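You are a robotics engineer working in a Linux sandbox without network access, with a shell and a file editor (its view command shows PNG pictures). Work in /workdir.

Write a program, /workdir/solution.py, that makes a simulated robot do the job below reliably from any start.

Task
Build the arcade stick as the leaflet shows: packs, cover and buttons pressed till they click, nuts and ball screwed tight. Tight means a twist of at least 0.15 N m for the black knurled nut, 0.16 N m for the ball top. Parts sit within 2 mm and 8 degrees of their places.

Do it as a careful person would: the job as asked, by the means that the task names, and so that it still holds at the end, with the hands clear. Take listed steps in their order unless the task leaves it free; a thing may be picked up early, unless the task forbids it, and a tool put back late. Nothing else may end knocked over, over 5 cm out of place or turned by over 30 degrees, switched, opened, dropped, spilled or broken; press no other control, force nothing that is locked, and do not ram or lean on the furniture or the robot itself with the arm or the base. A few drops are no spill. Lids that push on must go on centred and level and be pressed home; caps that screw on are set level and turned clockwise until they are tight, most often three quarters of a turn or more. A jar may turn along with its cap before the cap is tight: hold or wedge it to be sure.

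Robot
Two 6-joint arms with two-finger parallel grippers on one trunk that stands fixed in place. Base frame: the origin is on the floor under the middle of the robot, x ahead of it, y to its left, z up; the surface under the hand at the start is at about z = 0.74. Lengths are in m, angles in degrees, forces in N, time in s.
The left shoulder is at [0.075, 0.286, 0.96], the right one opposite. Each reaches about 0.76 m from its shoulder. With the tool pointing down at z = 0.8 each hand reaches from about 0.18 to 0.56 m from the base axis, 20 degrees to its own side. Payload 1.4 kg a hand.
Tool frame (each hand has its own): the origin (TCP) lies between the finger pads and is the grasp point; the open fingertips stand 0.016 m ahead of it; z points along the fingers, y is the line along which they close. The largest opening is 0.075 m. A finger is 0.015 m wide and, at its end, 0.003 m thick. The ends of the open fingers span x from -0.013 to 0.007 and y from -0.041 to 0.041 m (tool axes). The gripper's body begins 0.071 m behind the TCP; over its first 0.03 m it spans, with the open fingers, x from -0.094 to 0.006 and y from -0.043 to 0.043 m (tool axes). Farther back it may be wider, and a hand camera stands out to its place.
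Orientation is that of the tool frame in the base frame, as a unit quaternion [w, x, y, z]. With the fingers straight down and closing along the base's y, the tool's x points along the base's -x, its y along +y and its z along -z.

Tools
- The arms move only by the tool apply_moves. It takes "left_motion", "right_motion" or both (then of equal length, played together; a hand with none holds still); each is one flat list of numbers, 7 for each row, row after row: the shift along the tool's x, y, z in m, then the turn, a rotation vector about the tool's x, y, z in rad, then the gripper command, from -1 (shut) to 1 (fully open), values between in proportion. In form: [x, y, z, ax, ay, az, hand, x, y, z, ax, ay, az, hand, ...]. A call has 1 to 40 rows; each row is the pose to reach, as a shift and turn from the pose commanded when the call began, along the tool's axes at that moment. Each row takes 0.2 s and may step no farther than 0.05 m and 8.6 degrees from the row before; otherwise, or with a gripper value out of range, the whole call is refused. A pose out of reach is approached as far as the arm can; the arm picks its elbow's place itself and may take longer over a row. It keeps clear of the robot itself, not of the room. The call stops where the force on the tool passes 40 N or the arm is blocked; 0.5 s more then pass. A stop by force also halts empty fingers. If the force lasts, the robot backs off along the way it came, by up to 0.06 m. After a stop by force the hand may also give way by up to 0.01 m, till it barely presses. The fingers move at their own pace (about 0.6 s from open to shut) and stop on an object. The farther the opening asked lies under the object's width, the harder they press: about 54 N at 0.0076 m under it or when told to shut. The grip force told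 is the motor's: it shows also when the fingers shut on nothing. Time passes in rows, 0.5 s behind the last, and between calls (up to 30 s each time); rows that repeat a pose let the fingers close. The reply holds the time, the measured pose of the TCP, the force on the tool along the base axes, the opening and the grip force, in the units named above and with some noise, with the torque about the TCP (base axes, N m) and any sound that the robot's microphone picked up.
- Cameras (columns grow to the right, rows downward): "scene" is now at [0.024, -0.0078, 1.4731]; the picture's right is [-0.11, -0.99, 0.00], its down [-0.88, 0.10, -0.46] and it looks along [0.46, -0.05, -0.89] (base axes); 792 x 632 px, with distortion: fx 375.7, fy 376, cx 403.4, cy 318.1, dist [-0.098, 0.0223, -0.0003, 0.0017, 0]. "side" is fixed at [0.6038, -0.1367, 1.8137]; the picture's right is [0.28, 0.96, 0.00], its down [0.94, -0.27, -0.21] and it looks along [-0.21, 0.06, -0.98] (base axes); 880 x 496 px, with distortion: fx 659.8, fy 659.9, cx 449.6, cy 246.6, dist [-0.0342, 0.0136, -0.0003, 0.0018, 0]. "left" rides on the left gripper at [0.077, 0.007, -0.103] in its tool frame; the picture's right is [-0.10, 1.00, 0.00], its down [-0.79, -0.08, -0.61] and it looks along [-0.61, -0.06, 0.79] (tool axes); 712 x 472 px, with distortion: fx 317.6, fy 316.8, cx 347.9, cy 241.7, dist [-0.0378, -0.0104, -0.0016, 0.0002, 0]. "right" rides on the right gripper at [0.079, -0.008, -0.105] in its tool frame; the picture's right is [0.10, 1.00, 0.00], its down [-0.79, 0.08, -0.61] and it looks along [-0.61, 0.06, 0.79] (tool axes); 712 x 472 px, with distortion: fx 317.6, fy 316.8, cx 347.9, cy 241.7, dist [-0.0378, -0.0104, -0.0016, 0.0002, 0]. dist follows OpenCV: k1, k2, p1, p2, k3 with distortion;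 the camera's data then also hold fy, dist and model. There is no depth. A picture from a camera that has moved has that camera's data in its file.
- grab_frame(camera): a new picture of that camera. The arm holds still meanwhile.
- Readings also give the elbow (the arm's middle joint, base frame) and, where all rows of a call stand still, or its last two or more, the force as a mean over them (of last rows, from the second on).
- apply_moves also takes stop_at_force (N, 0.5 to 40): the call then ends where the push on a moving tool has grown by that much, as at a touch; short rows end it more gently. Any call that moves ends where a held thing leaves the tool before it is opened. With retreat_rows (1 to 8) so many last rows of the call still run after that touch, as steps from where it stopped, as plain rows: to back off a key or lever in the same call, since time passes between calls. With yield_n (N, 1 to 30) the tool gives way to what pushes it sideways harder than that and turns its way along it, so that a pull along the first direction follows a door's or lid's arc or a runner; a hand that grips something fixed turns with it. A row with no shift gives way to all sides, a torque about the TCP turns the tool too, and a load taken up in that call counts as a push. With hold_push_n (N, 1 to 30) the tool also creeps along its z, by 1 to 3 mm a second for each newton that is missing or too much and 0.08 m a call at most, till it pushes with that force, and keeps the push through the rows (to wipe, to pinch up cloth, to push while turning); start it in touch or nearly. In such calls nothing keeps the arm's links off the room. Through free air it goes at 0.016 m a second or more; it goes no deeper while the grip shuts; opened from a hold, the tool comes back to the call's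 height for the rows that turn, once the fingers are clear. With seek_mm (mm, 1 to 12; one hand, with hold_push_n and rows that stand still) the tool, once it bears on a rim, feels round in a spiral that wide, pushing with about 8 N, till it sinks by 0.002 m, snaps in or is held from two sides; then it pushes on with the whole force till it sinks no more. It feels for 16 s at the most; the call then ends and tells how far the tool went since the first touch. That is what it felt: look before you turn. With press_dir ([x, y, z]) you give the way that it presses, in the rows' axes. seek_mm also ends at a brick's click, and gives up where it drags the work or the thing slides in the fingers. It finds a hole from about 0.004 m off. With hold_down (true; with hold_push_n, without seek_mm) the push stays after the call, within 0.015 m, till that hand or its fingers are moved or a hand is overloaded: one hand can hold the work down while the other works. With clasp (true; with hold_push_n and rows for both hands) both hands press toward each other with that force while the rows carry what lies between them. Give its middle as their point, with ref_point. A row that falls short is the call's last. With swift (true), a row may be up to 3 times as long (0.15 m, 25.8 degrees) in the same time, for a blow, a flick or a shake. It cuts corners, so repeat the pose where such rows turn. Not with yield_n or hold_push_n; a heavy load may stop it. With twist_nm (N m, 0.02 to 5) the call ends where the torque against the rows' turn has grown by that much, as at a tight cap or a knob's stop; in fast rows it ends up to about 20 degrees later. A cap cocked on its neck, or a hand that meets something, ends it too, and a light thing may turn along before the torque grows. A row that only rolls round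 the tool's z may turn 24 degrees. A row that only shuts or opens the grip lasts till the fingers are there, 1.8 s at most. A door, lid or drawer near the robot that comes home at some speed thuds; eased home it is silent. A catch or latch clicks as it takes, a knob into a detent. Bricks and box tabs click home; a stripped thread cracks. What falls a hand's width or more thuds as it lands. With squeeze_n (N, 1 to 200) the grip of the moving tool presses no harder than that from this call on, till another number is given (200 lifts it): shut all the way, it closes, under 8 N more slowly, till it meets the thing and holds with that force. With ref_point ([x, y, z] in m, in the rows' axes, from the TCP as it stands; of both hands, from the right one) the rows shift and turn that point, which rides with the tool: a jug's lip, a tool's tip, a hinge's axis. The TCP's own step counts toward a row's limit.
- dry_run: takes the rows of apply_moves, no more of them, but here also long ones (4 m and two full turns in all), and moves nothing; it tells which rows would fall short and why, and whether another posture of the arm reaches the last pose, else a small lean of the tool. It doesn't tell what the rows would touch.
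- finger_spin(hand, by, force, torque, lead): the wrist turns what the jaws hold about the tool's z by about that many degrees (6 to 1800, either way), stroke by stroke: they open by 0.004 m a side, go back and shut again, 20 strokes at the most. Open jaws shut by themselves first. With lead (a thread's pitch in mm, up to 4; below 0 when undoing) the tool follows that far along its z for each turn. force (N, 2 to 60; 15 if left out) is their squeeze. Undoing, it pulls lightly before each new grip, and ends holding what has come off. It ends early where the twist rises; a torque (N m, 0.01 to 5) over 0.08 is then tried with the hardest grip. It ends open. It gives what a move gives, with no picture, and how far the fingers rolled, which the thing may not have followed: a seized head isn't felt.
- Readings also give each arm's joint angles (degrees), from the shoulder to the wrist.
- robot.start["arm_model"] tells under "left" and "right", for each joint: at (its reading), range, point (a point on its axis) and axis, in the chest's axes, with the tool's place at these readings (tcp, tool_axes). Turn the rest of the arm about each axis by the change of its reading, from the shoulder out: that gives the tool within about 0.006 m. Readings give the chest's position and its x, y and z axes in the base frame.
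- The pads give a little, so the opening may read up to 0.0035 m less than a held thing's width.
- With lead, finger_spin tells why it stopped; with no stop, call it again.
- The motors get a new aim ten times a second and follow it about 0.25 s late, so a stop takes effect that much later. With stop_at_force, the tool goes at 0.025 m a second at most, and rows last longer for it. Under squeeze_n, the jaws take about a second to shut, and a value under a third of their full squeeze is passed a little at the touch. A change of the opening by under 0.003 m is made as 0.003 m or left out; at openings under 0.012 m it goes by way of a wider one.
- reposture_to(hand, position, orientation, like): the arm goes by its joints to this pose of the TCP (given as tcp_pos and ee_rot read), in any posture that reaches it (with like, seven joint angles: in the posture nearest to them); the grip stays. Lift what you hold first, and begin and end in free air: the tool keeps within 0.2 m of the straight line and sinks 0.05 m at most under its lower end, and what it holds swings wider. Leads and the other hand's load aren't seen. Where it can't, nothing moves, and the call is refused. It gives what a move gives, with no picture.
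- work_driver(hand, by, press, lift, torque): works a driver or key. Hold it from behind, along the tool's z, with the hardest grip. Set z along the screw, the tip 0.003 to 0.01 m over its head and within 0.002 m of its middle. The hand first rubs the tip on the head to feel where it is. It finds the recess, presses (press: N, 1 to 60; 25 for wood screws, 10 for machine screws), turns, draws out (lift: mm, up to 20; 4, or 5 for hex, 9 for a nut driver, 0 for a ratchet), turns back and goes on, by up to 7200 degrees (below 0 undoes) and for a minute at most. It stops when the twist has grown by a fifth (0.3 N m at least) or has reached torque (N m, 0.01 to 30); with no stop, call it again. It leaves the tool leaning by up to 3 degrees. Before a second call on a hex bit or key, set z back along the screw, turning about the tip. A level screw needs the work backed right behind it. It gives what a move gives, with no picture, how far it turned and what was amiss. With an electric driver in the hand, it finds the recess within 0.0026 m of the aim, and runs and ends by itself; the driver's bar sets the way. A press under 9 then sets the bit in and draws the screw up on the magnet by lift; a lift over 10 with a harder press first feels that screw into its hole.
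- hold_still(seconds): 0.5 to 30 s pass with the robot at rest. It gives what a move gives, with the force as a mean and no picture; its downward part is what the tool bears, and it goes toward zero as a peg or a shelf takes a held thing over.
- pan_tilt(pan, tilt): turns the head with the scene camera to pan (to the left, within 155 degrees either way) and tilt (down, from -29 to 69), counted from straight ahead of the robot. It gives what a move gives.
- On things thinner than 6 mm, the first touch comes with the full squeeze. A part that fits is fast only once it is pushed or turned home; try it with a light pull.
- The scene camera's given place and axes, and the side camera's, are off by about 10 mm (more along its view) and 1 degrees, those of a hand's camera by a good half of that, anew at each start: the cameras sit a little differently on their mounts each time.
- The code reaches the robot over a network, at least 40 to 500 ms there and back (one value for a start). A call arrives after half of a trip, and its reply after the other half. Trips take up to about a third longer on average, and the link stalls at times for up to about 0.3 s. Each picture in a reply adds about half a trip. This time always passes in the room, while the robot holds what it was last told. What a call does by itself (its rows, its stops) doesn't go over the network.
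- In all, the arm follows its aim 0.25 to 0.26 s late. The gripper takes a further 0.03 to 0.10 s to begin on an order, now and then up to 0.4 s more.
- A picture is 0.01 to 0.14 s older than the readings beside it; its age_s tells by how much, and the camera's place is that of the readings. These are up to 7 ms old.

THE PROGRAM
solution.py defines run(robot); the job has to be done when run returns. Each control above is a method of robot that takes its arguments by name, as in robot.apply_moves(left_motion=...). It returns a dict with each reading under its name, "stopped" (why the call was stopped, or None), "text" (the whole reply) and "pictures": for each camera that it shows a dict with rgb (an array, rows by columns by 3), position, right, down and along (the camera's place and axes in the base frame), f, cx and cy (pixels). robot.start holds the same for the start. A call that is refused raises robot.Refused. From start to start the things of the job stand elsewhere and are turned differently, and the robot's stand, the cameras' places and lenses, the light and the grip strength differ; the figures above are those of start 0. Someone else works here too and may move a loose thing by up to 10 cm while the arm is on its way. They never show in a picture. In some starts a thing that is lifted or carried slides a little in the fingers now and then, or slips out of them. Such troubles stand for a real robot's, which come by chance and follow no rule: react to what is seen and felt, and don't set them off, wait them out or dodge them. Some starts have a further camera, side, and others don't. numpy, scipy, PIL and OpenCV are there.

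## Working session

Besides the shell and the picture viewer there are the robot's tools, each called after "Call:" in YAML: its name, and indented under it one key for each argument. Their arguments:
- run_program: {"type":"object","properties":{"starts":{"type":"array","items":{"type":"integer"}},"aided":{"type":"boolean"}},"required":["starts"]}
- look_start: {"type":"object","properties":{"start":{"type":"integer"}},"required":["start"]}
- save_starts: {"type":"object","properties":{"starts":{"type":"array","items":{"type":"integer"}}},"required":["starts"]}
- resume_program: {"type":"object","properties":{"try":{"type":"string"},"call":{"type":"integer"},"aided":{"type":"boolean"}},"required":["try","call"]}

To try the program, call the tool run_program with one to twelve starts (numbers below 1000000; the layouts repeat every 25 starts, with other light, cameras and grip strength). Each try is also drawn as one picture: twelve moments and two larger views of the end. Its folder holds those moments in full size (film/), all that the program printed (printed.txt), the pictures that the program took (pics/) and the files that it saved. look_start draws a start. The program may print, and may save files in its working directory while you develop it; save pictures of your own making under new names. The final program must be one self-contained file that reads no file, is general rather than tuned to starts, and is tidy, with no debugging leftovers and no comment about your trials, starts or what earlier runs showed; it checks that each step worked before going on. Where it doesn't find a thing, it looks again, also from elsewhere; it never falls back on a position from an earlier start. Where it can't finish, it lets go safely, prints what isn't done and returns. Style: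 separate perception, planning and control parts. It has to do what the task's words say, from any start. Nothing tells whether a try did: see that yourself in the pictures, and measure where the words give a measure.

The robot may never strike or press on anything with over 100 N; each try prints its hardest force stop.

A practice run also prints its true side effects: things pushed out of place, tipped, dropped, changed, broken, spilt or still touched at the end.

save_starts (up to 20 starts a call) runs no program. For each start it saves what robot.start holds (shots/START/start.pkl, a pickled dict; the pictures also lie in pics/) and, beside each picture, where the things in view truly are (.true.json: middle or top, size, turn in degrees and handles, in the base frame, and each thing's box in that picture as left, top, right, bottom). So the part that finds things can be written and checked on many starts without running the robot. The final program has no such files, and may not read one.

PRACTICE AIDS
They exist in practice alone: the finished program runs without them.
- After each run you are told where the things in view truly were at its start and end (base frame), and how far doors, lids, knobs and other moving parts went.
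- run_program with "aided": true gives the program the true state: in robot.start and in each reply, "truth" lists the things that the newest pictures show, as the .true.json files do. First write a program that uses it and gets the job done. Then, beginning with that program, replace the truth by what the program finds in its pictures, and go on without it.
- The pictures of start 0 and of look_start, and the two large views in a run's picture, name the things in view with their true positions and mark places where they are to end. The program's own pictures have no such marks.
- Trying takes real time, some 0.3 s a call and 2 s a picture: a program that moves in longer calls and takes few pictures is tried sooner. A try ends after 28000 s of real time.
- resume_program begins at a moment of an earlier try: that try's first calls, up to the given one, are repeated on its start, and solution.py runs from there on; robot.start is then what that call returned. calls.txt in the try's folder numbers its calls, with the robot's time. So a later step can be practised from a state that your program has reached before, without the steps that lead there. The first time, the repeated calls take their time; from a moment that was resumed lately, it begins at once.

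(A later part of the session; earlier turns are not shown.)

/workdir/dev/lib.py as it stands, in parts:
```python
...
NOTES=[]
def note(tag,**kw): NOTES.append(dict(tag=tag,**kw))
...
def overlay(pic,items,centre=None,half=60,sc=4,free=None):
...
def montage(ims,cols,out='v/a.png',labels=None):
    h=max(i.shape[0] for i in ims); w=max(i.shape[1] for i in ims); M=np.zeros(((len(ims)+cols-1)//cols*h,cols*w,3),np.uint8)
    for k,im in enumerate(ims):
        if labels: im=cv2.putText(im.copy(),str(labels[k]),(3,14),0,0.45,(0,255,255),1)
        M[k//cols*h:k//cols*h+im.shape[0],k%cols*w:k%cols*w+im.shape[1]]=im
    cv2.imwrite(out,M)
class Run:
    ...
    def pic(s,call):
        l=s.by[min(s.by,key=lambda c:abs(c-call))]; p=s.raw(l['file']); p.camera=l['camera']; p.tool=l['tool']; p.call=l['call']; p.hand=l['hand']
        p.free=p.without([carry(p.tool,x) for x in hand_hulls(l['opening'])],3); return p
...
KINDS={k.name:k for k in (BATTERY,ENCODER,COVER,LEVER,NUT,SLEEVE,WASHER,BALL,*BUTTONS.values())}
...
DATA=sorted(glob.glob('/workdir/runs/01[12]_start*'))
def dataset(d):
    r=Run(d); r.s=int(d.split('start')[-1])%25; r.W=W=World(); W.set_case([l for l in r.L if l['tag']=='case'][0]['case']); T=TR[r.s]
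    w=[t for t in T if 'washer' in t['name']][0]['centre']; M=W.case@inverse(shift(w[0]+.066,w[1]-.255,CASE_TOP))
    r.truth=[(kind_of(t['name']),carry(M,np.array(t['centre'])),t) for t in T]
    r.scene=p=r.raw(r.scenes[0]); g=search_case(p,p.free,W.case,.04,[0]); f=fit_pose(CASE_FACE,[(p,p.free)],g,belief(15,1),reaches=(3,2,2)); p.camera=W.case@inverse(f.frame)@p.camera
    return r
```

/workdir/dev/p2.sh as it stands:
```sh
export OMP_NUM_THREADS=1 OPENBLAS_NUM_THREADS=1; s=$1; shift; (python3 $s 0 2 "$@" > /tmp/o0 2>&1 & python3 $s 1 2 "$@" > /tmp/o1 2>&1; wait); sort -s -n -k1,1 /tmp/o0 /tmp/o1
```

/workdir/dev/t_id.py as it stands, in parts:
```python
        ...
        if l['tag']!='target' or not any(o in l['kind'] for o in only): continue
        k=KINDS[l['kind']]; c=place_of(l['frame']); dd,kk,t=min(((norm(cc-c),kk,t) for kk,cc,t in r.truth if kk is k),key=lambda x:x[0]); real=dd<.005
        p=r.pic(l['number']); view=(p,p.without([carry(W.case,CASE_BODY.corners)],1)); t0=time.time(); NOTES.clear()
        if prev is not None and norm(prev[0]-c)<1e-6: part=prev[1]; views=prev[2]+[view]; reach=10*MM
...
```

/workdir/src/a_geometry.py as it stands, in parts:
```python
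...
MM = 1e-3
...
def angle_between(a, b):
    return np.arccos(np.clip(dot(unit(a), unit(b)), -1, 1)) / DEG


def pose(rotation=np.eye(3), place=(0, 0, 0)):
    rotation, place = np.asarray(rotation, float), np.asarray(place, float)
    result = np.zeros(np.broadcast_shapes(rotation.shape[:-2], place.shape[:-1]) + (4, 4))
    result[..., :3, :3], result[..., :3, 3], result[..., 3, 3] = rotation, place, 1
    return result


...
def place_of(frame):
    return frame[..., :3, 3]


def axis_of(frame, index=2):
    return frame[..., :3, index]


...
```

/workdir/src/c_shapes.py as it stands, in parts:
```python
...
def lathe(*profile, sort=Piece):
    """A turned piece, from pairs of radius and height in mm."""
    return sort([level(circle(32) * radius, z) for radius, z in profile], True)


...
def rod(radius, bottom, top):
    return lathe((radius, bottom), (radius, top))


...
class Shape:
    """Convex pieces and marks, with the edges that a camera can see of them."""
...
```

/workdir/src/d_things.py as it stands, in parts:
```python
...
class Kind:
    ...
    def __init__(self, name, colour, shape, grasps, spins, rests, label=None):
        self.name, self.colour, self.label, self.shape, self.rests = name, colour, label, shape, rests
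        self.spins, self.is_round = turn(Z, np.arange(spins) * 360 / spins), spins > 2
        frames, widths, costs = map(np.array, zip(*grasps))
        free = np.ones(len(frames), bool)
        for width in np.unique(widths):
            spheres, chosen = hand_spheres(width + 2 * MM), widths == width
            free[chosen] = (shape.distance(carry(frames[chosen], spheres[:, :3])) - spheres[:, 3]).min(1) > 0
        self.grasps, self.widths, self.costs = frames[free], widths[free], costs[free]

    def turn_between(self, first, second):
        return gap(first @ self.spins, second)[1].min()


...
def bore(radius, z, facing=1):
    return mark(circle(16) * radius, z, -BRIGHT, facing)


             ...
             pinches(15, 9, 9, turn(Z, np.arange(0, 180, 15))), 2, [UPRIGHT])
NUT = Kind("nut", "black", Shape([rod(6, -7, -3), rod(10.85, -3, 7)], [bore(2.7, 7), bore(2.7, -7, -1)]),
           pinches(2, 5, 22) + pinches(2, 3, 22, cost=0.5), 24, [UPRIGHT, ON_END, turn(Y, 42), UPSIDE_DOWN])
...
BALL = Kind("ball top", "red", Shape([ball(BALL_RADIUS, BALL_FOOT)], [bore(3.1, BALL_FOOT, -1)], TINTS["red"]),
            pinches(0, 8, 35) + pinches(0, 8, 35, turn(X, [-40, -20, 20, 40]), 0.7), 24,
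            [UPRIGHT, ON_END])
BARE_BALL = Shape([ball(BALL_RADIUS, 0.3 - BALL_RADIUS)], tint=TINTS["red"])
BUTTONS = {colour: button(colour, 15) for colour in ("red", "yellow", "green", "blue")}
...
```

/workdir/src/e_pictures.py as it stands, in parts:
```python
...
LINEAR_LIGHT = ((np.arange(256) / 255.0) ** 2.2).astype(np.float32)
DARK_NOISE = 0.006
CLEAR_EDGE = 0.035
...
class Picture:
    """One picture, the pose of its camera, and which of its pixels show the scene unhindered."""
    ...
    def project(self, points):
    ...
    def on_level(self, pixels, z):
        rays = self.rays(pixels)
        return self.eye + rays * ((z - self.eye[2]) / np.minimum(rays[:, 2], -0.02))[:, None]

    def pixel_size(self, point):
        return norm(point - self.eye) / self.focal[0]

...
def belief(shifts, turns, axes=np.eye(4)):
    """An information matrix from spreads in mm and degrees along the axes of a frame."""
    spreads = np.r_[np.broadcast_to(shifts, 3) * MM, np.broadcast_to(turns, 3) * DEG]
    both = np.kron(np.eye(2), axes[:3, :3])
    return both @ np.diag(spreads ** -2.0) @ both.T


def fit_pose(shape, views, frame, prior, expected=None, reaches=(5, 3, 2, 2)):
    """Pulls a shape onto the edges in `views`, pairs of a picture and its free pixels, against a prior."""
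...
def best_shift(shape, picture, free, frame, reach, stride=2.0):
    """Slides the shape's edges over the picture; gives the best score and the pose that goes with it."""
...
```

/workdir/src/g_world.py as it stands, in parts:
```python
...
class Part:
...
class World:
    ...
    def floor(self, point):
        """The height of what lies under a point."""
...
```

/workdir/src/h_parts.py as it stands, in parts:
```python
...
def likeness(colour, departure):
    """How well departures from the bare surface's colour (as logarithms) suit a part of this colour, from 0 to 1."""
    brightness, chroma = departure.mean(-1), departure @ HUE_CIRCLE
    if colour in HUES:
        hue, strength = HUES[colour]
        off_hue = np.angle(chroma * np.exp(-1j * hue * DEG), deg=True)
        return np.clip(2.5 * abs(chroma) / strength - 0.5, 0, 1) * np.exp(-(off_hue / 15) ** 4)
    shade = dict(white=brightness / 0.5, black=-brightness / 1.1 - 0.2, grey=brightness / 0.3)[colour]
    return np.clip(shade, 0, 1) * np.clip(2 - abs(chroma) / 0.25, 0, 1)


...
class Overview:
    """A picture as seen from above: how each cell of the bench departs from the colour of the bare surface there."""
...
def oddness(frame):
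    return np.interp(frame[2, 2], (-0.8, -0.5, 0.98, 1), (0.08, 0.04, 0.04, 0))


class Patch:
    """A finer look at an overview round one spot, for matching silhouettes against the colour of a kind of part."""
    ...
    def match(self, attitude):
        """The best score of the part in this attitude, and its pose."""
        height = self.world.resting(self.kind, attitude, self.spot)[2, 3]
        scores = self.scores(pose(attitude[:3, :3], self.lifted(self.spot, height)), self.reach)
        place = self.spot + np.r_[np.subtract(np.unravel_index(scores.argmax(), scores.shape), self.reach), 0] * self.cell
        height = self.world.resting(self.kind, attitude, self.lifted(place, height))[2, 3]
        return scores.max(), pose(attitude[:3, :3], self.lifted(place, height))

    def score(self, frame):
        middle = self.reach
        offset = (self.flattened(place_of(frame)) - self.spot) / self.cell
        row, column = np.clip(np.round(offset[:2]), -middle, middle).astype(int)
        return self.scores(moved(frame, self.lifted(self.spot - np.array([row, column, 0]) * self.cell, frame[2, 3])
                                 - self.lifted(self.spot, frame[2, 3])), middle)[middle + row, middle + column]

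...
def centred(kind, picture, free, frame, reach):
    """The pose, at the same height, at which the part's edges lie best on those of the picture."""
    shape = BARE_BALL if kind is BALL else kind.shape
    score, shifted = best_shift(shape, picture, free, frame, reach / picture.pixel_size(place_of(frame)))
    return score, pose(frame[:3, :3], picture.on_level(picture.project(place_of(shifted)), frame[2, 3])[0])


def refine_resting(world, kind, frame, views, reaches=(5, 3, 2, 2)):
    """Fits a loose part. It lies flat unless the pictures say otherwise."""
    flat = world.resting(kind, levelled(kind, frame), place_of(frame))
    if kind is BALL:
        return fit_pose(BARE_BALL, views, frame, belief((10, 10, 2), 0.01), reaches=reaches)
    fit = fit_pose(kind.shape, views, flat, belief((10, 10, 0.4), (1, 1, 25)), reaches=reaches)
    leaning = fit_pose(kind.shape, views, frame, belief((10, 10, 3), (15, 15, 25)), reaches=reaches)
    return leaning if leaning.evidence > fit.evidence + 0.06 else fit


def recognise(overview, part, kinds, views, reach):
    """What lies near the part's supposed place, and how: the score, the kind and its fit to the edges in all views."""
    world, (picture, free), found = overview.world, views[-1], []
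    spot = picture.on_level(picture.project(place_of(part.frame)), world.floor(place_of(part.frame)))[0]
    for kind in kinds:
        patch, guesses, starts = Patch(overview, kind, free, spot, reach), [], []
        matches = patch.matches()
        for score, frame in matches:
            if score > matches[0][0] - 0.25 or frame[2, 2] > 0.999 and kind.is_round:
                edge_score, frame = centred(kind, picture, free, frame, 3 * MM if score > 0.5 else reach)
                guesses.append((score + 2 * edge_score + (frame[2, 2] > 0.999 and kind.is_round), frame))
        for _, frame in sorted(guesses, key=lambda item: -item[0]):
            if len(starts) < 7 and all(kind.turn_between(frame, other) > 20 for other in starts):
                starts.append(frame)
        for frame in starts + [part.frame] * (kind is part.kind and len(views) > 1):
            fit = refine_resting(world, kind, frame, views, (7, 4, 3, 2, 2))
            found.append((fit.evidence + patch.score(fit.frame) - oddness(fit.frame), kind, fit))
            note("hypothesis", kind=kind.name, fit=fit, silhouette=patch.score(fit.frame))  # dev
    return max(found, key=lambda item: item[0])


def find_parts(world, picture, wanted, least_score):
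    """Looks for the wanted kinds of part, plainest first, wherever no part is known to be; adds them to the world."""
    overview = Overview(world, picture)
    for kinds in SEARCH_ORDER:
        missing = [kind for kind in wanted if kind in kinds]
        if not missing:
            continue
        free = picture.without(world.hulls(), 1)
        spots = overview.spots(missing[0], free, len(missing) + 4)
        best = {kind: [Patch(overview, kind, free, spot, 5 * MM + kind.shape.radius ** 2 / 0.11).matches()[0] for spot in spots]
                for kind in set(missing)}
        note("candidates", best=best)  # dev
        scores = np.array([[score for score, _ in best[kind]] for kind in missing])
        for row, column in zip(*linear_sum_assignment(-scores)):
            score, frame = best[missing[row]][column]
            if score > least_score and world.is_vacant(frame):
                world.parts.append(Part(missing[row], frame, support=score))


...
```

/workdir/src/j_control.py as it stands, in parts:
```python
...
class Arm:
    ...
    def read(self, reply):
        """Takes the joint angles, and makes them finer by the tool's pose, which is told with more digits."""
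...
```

View /workdir/v/a.png

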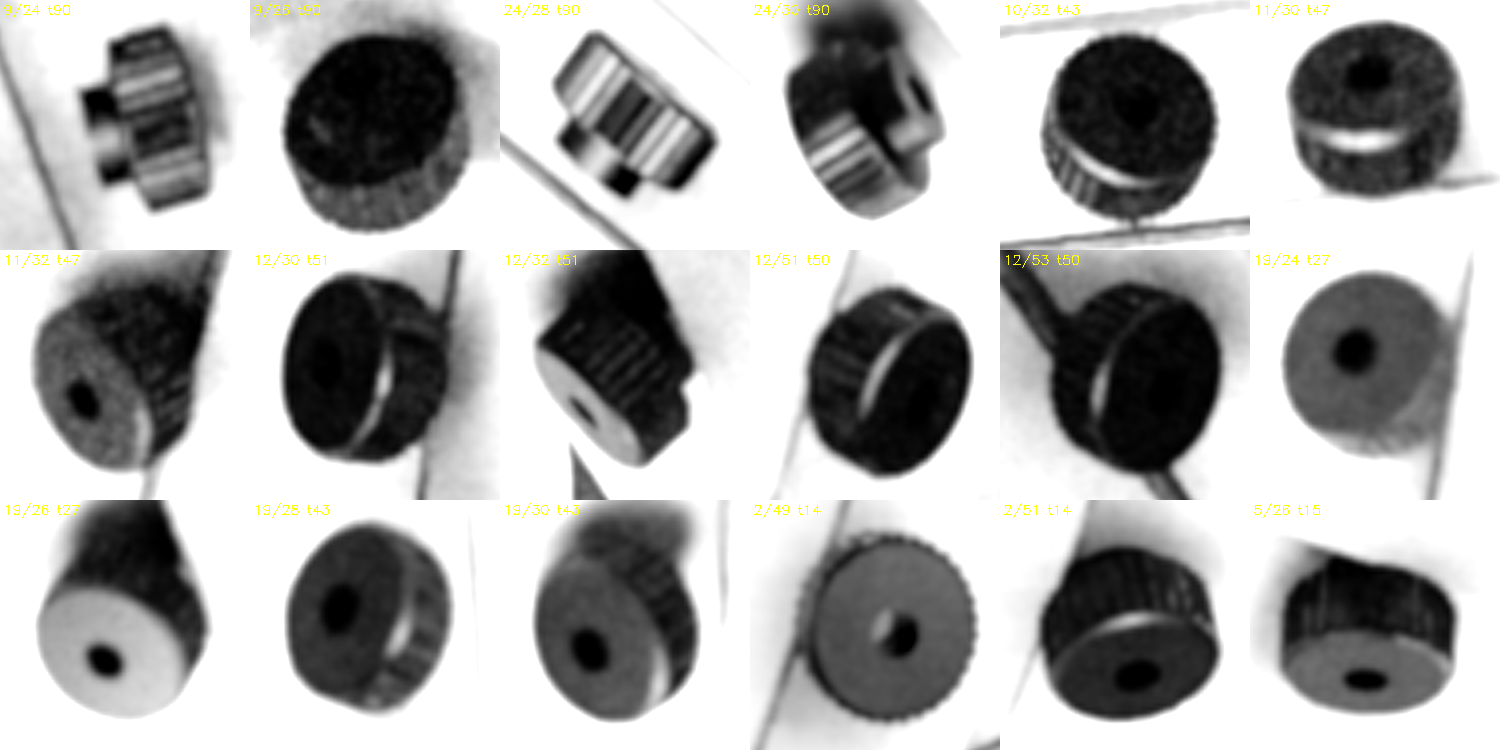

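```bash
cd /workdir && cat > dev/t_hyp.py <<'EOF'
exec(open('dev/lib.py').read())
ims=[]; lab=[]
for a in sys.argv[1:]:
    s,n=map(int,a.split('/')); r=dataset([d for d in DATA if int(d[-3:])%25==s][0]); W=r.W; l=[l for l in r.L if l['tag']=='target' and l['number']==n][0]; k=KINDS[l['kind']]; p=r.pic(n); NOTES.clear()
    part=Part(k,pose(place=place_of(l['frame']))); view=(p,p.free); recognise(Overview(W,p),part,[k],[view],20*MM)
    for h in sorted(NOTES,key=lambda n:-n['fit'].evidence-n['silhouette'])[:7]:
        f=h['fit']; half=int((k.shape.radius+.005)/p.pixel_size(place_of(f.frame))); q=Picture.__new__(Picture); q.__dict__.update(p.__dict__); q.rgb=(255*(p.rgb/255.)**.7).astype(np.uint8)
        ims.append(overlay(q,[(k.shape,f.frame)],half=half,sc=105/half)); lab.append('t%d e%.2f s%.2f z%d'%(angle_between(axis_of(f.frame),Z),f.evidence,h['silhouette'],(f.frame[2,3]-l['frame'][2,3])/MM))
    while len(ims)%7: ims.append(ims[-1]*0); lab.append('')
montage(ims,7,labels=lab)
EOF
python3 dev/t_hyp.py 9/24 10/32 12/30 12/51 2/49
```

```text
(no output)
```

View /workdir/v/a.png

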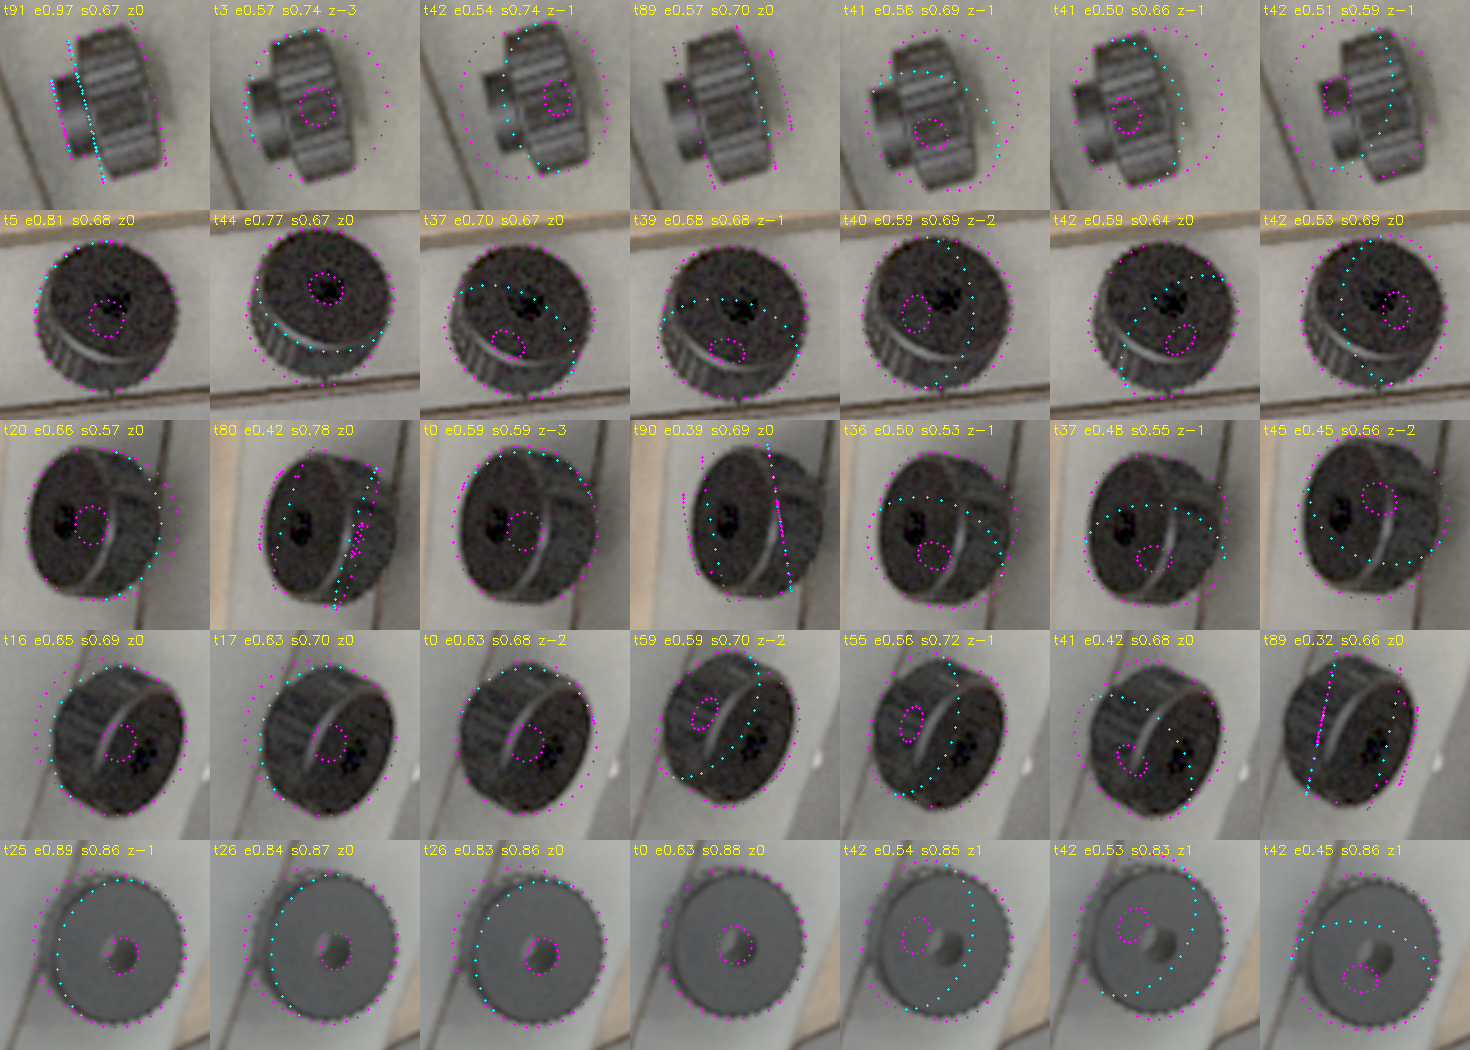

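```bash
cd /workdir && python3 - <<'EOF'
s=open('src/d_things.py').read()
s=s.replace("Shape([rod(6, -7, -3), rod(10.85, -3, 7)], [bore(2.7, 7), bore(2.7, -7, -1)])","Shape([rod(6, -7, -3), lathe((10.2, -3), (10.9, -2), (10.9, 6), (10.2, 7))], [bore(2.5, 7), bore(2.5, -7, -1)])")
open('src/d_things.py','w').write(s)
s=open('src/e_pictures.py').read()
s=s.replace("DARK_NOISE = 0.006","DARK_NOISE = 0.004")
open('src/e_pictures.py','w').write(s)
s=open('src/h_parts.py').read()
s=s.replace("black=-brightness / 1.1 - 0.2","black=-brightness / 1.6 - 0.15")
a=s.index("def recognise("); b=s.index("def find_parts(")
s=s[:a]+'''def distinct(kind, scored, count):
    """The best-scoring poses that differ in attitude."""
    chosen = []
    for _, frame in sorted(scored, key=lambda item: -item[0]):
        if len(chosen) < count and all(kind.turn_between(frame, other) > 18 for other in chosen):
            chosen.append(frame)
    return chosen


def recognise(overview, part, kinds, views, reach):
    """What lies near the part's supposed place, and how: the score, the kind and its fit to the edges in all views."""
    world, (picture, free), found = overview.world, views[-1], []
    spot = picture.on_level(picture.project(place_of(part.frame)), world.floor(place_of(part.frame)))[0]
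    for kind in kinds:
        patch, drafts = Patch(overview, kind, free, spot, reach), []
        matches = patch.matches()
        matches = [(score + (frame[2, 2] > 0.999 and kind.is_round), frame) for score, frame in matches]
        best = sorted(score for score, _ in matches)[-2:][0]
        for frame in distinct(kind, [match for match in matches if match[0] > best - 0.25], 32):
            _, frame = centred(kind, picture, free, frame, 3 * MM if best > 0.45 else reach)
            fit = fit_pose(kind.outline, views, frame, belief((10, 10, 3), (12, 12, 20)), reaches=(6, 3, 2))
            drafts.append((fit.evidence + patch.score(fit.frame), fit.frame))
        for frame in distinct(kind, drafts, 3) + [part.frame] * (kind is part.kind and len(views) > 1):
            fit = refine_resting(world, kind, frame, views)
            found.append((fit.evidence + patch.score(fit.frame) - oddness(fit.frame), kind, fit))
            note("hypothesis", kind=kind.name, fit=fit, silhouette=patch.score(fit.frame))  # dev
    return max(found, key=lambda item: item[0])


'''+s[b:]
s=s.replace("    shape = BARE_BALL if kind is BALL else kind.shape\n    score, shifted = best_shift(shape,","    score, shifted = best_shift(kind.outline,")
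s=s.replace("fit_pose(BARE_BALL, views","fit_pose(kind.outline, views")
open('src/h_parts.py','w').write(s)
s=open('src/d_things.py').read()
s=s.replace("BARE_BALL = Shape","BALL.outline = Shape").replace("        self.spins, self.is_round =","        self.outline = shape\n        self.spins, self.is_round =")
open('src/d_things.py','w').write(s)
s=open('dev/t_id.py').read()
s=s.replace("real=dd<.005","real=dd<.005\n        if not real and len(sys.argv)>3: continue")
open('dev/t_id.py','w').write(s)
EOF
time bash dev/p2.sh dev/t_id.py nut,white; python3 dev/t_id2.py
```

```text
nut            1 25 score [0.84 0.96 1.46 2.02] support [0.52 0.56 0.66 0.74] margin [0.   0.06 0.28] t 0.6
nut            2 10 score [0.96 1.04 1.27 1.46] support [0.4  0.48 0.57 0.65] margin [0.07 0.11 0.3 ] t 0.6
white button   1 4 score [1.02 1.16 1.57 1.76] support [0.26 0.35 0.58 0.63] margin [0.03 0.16 0.48] t 0.5
white button   2 4 score [0.32 0.47 0.88 1.43] support [0.27 0.32 0.44 0.55] margin [0.12 0.21 0.41] t 0.6
2 49 nut  v 1 tilt 20/14 yaw 0 [-0. -0. -0.] sc 2.02 sup 0.73 m 0.42 slant 2
7 24 nut  v 1 tilt 19/0 yaw 0 [ 1.  1. -1.] sc 0.91 sup 0.55 m 0.04 slant 3
9 45 nut  v 1 tilt 10/0 yaw 0 [ 0.  0. -1.] sc 1.27 sup 0.66 m 0.87 slant 2
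11 34 nut  v 1 tilt 8/0 yaw 0 [0. 0. 1.] sc 1.13 sup 0.63 m 0.28 slant 3
12 30 nut  v 1 tilt 7/51 yaw 0 [-1. -0. -4.] sc 1.46 sup 0.56 m 0.00 slant 8
12 32 nut  v 2 tilt 42/51 yaw 0 [-2. -1. -1.] sc 0.96 sup 0.40 m 0.26 slant 55
21 30 nut  v 1 tilt 8/0 yaw 0 [ 1. -1. -2.] sc 1.26 sup 0.63 m 0.38 slant 2
20 45 white button  v 1 tilt 102/85 yaw 0 [17. -4. -1.] sc 1.02 sup 0.26 m 0.03 slant 4
20 47 white button sleeve v 2 tilt 84/85 yaw 0 [11. -5. -5.] sc 0.32 sup 0.27 m 0.12 slant 57
real	0m18.141s
user	0m26.288s
sys	0m0.240s
```

```bash
cd /workdir && wc -l src/*.py dev/*.py && cat src/a_geometry.py src/b_arm.py
```

```text
   132 src/a_geometry.py
    74 src/b_arm.py
   140 src/c_shapes.py
   176 src/d_things.py
   195 src/e_pictures.py
   128 src/f_calibration.py
    76 src/g_world.py
   233 src/h_parts.py
   255 src/i_planning.py
   216 src/j_control.py
   146 src/k_job.py
    28 dev/arm0.py
    31 dev/base0.py
     8 dev/build.py
    23 dev/cam0.py
    91 dev/caseba.py
    45 dev/core0.py
    38 dev/devhead.py
    15 dev/e1.py
    29 dev/e2.py
    36 dev/e3.py
    43 dev/e4.py
    37 dev/e5.py
    37 dev/e6.py
    98 dev/e7.py
    15 dev/e8.py
    15 dev/e9.py
    25 dev/fake.py
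    75 dev/fingba.py
    32 dev/kin0.py
    53 dev/kinfit.py
    46 dev/lib.py
    19 dev/mont.py
     4 dev/t_all.py
    30 dev/t_cal.py
    17 dev/t_col.py
    42 dev/t_dims.py
    19 dev/t_dry.py
    15 dev/t_dry2.py
    20 dev/t_dry3.py
    17 dev/t_dry4.py
    18 dev/t_find.py
    28 dev/t_fric.py
    10 dev/t_hyp.py
    17 dev/t_id.py
    16 dev/t_id2.py
    13 dev/t_over.py
    33 dev/t_plan.py
    14 dev/t_reach.py
     8 dev/t_scenes.py
     9 dev/t_show.py
    13 dev/t_spots.py
    11 dev/t_targets.py
     6 dev/t_zoom.py
  2970 total
"""Builds the arcade stick that the leaflet shows.

The file has five parts: geometry and models, perception, planning, control, and the job itself.
Lengths are in metres and angles in degrees. A pose is a 4 x 4 matrix; most helpers take stacks of them.
"""
import itertools
from dataclasses import dataclass, field

import cv2
import numpy as np
from scipy.optimize import linear_sum_assignment
from scipy.spatial.transform import Rotation

cv2.setNumThreads(1)

# ======================================================================================================================
# Geometry
# ======================================================================================================================

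MM = 1e-3
DEG = np.pi / 180
X, Y, Z = np.eye(3)


def norm(v):
    return np.linalg.norm(v, axis=-1)


def unit(v):
    v = np.asarray(v, float)
    return v / np.maximum(norm(v), 1e-12)[..., None]


def dot(a, b):
    return (a * b).sum(-1)


def angle_between(a, b):
    return np.arccos(np.clip(dot(unit(a), unit(b)), -1, 1)) / DEG


def pose(rotation=np.eye(3), place=(0, 0, 0)):
    rotation, place = np.asarray(rotation, float), np.asarray(place, float)
    result = np.zeros(np.broadcast_shapes(rotation.shape[:-2], place.shape[:-1]) + (4, 4))
    result[..., :3, :3], result[..., :3, 3], result[..., 3, 3] = rotation, place, 1
    return result


def shift(x=0.0, y=0.0, z=0.0):
    return pose(place=np.stack(np.broadcast_arrays(x, y, z), -1))


def rotation_of(vector):
    vector = np.array(vector, float)
    return Rotation.from_rotvec(vector.reshape(-1, 3)).as_matrix().reshape(vector.shape[:-1] + (3, 3))


def turn(axis, degrees):
    return pose(rotation_of(np.asarray(degrees, float)[..., None] * DEG * axis))


def twist(step):
    """The pose of a shift and a rotation vector."""
    step = np.asarray(step, float)
    return pose(rotation_of(step[..., 3:]), step[..., :3])


def untwist(frame):
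    vector = Rotation.from_matrix(frame[..., :3, :3].reshape(-1, 3, 3)).as_rotvec()
    return np.concatenate([place_of(frame), vector.reshape(frame.shape[:-2] + (3,))], -1)


def place_of(frame):
    return frame[..., :3, 3]


def axis_of(frame, index=2):
    return frame[..., :3, index]


def inverse(frame):
    rotation = np.swapaxes(frame[..., :3, :3], -1, -2)
    return pose(rotation, -(rotation @ frame[..., :3, 3:])[..., 0])


def swing(frame, vectors):
    return np.asarray(vectors, float) @ np.swapaxes(frame[..., :3, :3], -1, -2)


def carry(frame, points):
    return swing(frame, points) + (place_of(frame) if frame.ndim == 2 else place_of(frame)[..., None, :])


def moved(frame, offset):
    return pose(place=offset) @ frame


def about(point, rotation):
    return pose(place=point) @ rotation @ pose(place=-np.asarray(point))


def swing_onto(start, end):
    """The shortest turn that takes one direction to another."""
    normal = np.cross(start, end)
    normal = np.where(norm(normal)[..., None] < 1e-9, np.cross(start, [0.48, 0.6, 0.64]), normal)
    return turn(unit(normal), angle_between(start, end))


def between(first, second, shares):
    step = untwist(inverse(first) @ second)
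    return first @ twist(np.multiply.outer(shares, step))


def gap(first, second):
    """Distance and angle between two poses."""
    step = untwist(inverse(first) @ second)
    return norm(step[..., :3]), norm(step[..., 3:]) / DEG


def grid(*ranges):
    return np.stack(np.meshgrid(*ranges, indexing="ij"), -1).reshape(-1, len(ranges))


def products(first, second):
    return (first.reshape(-1, 1, 4, 4) @ second.reshape(1, -1, 4, 4)).reshape(-1, 4, 4)


def circle(count):
    angles = np.arange(count) * 2 * np.pi / count
    return np.stack([np.cos(angles), np.sin(angles)], -1)


# ======================================================================================================================
# Model of the arms
# ======================================================================================================================

SIDES = {"left": 1.0, "right": -1.0}
JOINT_LIMITS = np.array([[-148, 173], [-88, 118], [2, 175], [-88, 88], [2, 178], [-118, 118]], float)
UPPER_ARM, FOREARM, FOREARM_BEND, WRIST, HAND, FINGER_BEND = 0.264, 0.245, 0.06, 0.074, 0.1663, 0.044
SHOULDER_ARM = 0.02
FULL_OPENING = 0.075
POINTING_DOWN = turn(Y, 180)
LINK_MASSES = np.array([1.2, 1.0, 0.45, 0.35, 0.7])


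def shoulder_of(hand):
    return np.array([0.06, 0.3 * SIDES[hand], 0.96])


def tool_pose(place, yaw, pitch=0.0):
    """The fingers point down, leaning away from the hand's camera by `pitch`."""
    return pose(place=place) @ turn(Z, yaw) @ turn(Y, -np.asarray(pitch, float)) @ POINTING_DOWN


def chain(hand, joints):
    """The tool's pose, and a point on each joint's axis and its direction."""
    side, q = SIDES[hand], np.moveaxis(np.asarray(joints, float), -1, 0)
    links = [(shoulder_of(hand), -side * Z, q[0]), (SHOULDER_ARM * X, Y, q[1]), (UPPER_ARM * Z, Y, q[2] - 90),
             (FOREARM * X + FOREARM_BEND * Z, Y, q[3]), (WRIST * X, side * Z, q[4] - 90), (HAND / 2 * X, -side * X, q[5])]
    frame, points, axes = np.eye(4), [], []
    for offset, axis, angle in links:
        frame = frame @ pose(place=offset) @ turn(axis, angle)
        points.append(place_of(frame))
        axes.append(frame[..., :3, :3] @ axis)
    tool = frame @ shift(HAND / 2) @ turn(Y, 90) @ shift(FINGER_BEND)
    return tool, np.stack(points, -2), np.stack(axes, -2)


def solve_joints(hand, tool):
    """The joint angles that give a pose of the tool; NaN where it is too far away."""
    side, along, across = SIDES[hand], axis_of(tool), axis_of(tool, 0)
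    wrist = place_of(tool) - HAND * along - FINGER_BEND * across - shoulder_of(hand)
    heading = np.arctan2(wrist[..., 1], wrist[..., 0])
    outward = np.stack([np.cos(heading), np.sin(heading), 0 * heading], -1)
    sideways = np.cross(Z, outward)
    yaw = np.arcsin(np.clip(dot(along, sideways), -1, 1))
    pitch = np.arctan2(-along[..., 2], dot(along, outward))
    pitch = np.where(pitch < -np.pi / 2, pitch + 2 * np.pi, pitch)
    out, up = dot(wrist, outward) - SHOULDER_ARM - WRIST * np.cos(pitch), wrist[..., 2] + WRIST * np.sin(pitch)
    forearm = np.hypot(FOREARM, FOREARM_BEND)
    cosine = (out ** 2 + up ** 2 - UPPER_ARM ** 2 - forearm ** 2) / (2 * UPPER_ARM * forearm)
    bend = np.arccos(np.where(abs(cosine) <= 1, cosine, np.nan))
    shoulder = np.arctan2(out, up) - np.arctan2(forearm * np.sin(bend), UPPER_ARM + forearm * np.cos(bend))
    elbow = bend + np.arctan2(FOREARM_BEND, FOREARM)
    unrolled = -np.sin(pitch)[..., None] * outward - np.cos(pitch)[..., None] * Z
    roll = np.arctan2(dot(np.cross(unrolled, across), along), dot(unrolled, across))
    return np.stack([-side * heading, shoulder, elbow, pitch - shoulder - elbow + np.pi / 2,
                     np.pi / 2 + side * yaw, -side * roll], -1) / DEG


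def jacobian(hand, joints):
    """Shift and turn of the tool (rows) for a radian of each joint (columns)."""
    tool, points, axes = chain(hand, joints)
    return np.swapaxes(np.concatenate([np.cross(axes, place_of(tool)[..., None, :] - points), axes], -1), -1, -2)


def gravity_torques(hand, joints):
    tool, points, axes = chain(hand, joints)
    gripper = place_of(tool @ shift(-0.03, 0, -0.095))
    centres = np.stack([points[..., 1:3, :].mean(-2), points[..., 2:4, :].mean(-2), points[..., 4, :],
                        points[..., 5, :], gripper], -2)
    moments = np.cross(centres[..., None, :, :] - points[..., None, :], -9.81 * LINK_MASSES[:, None] * Z)
    borne = np.arange(1, 6) >= np.arange(6)[:, None]
    return (dot(moments, axes[..., None, :]) * borne).sum(-1)
```

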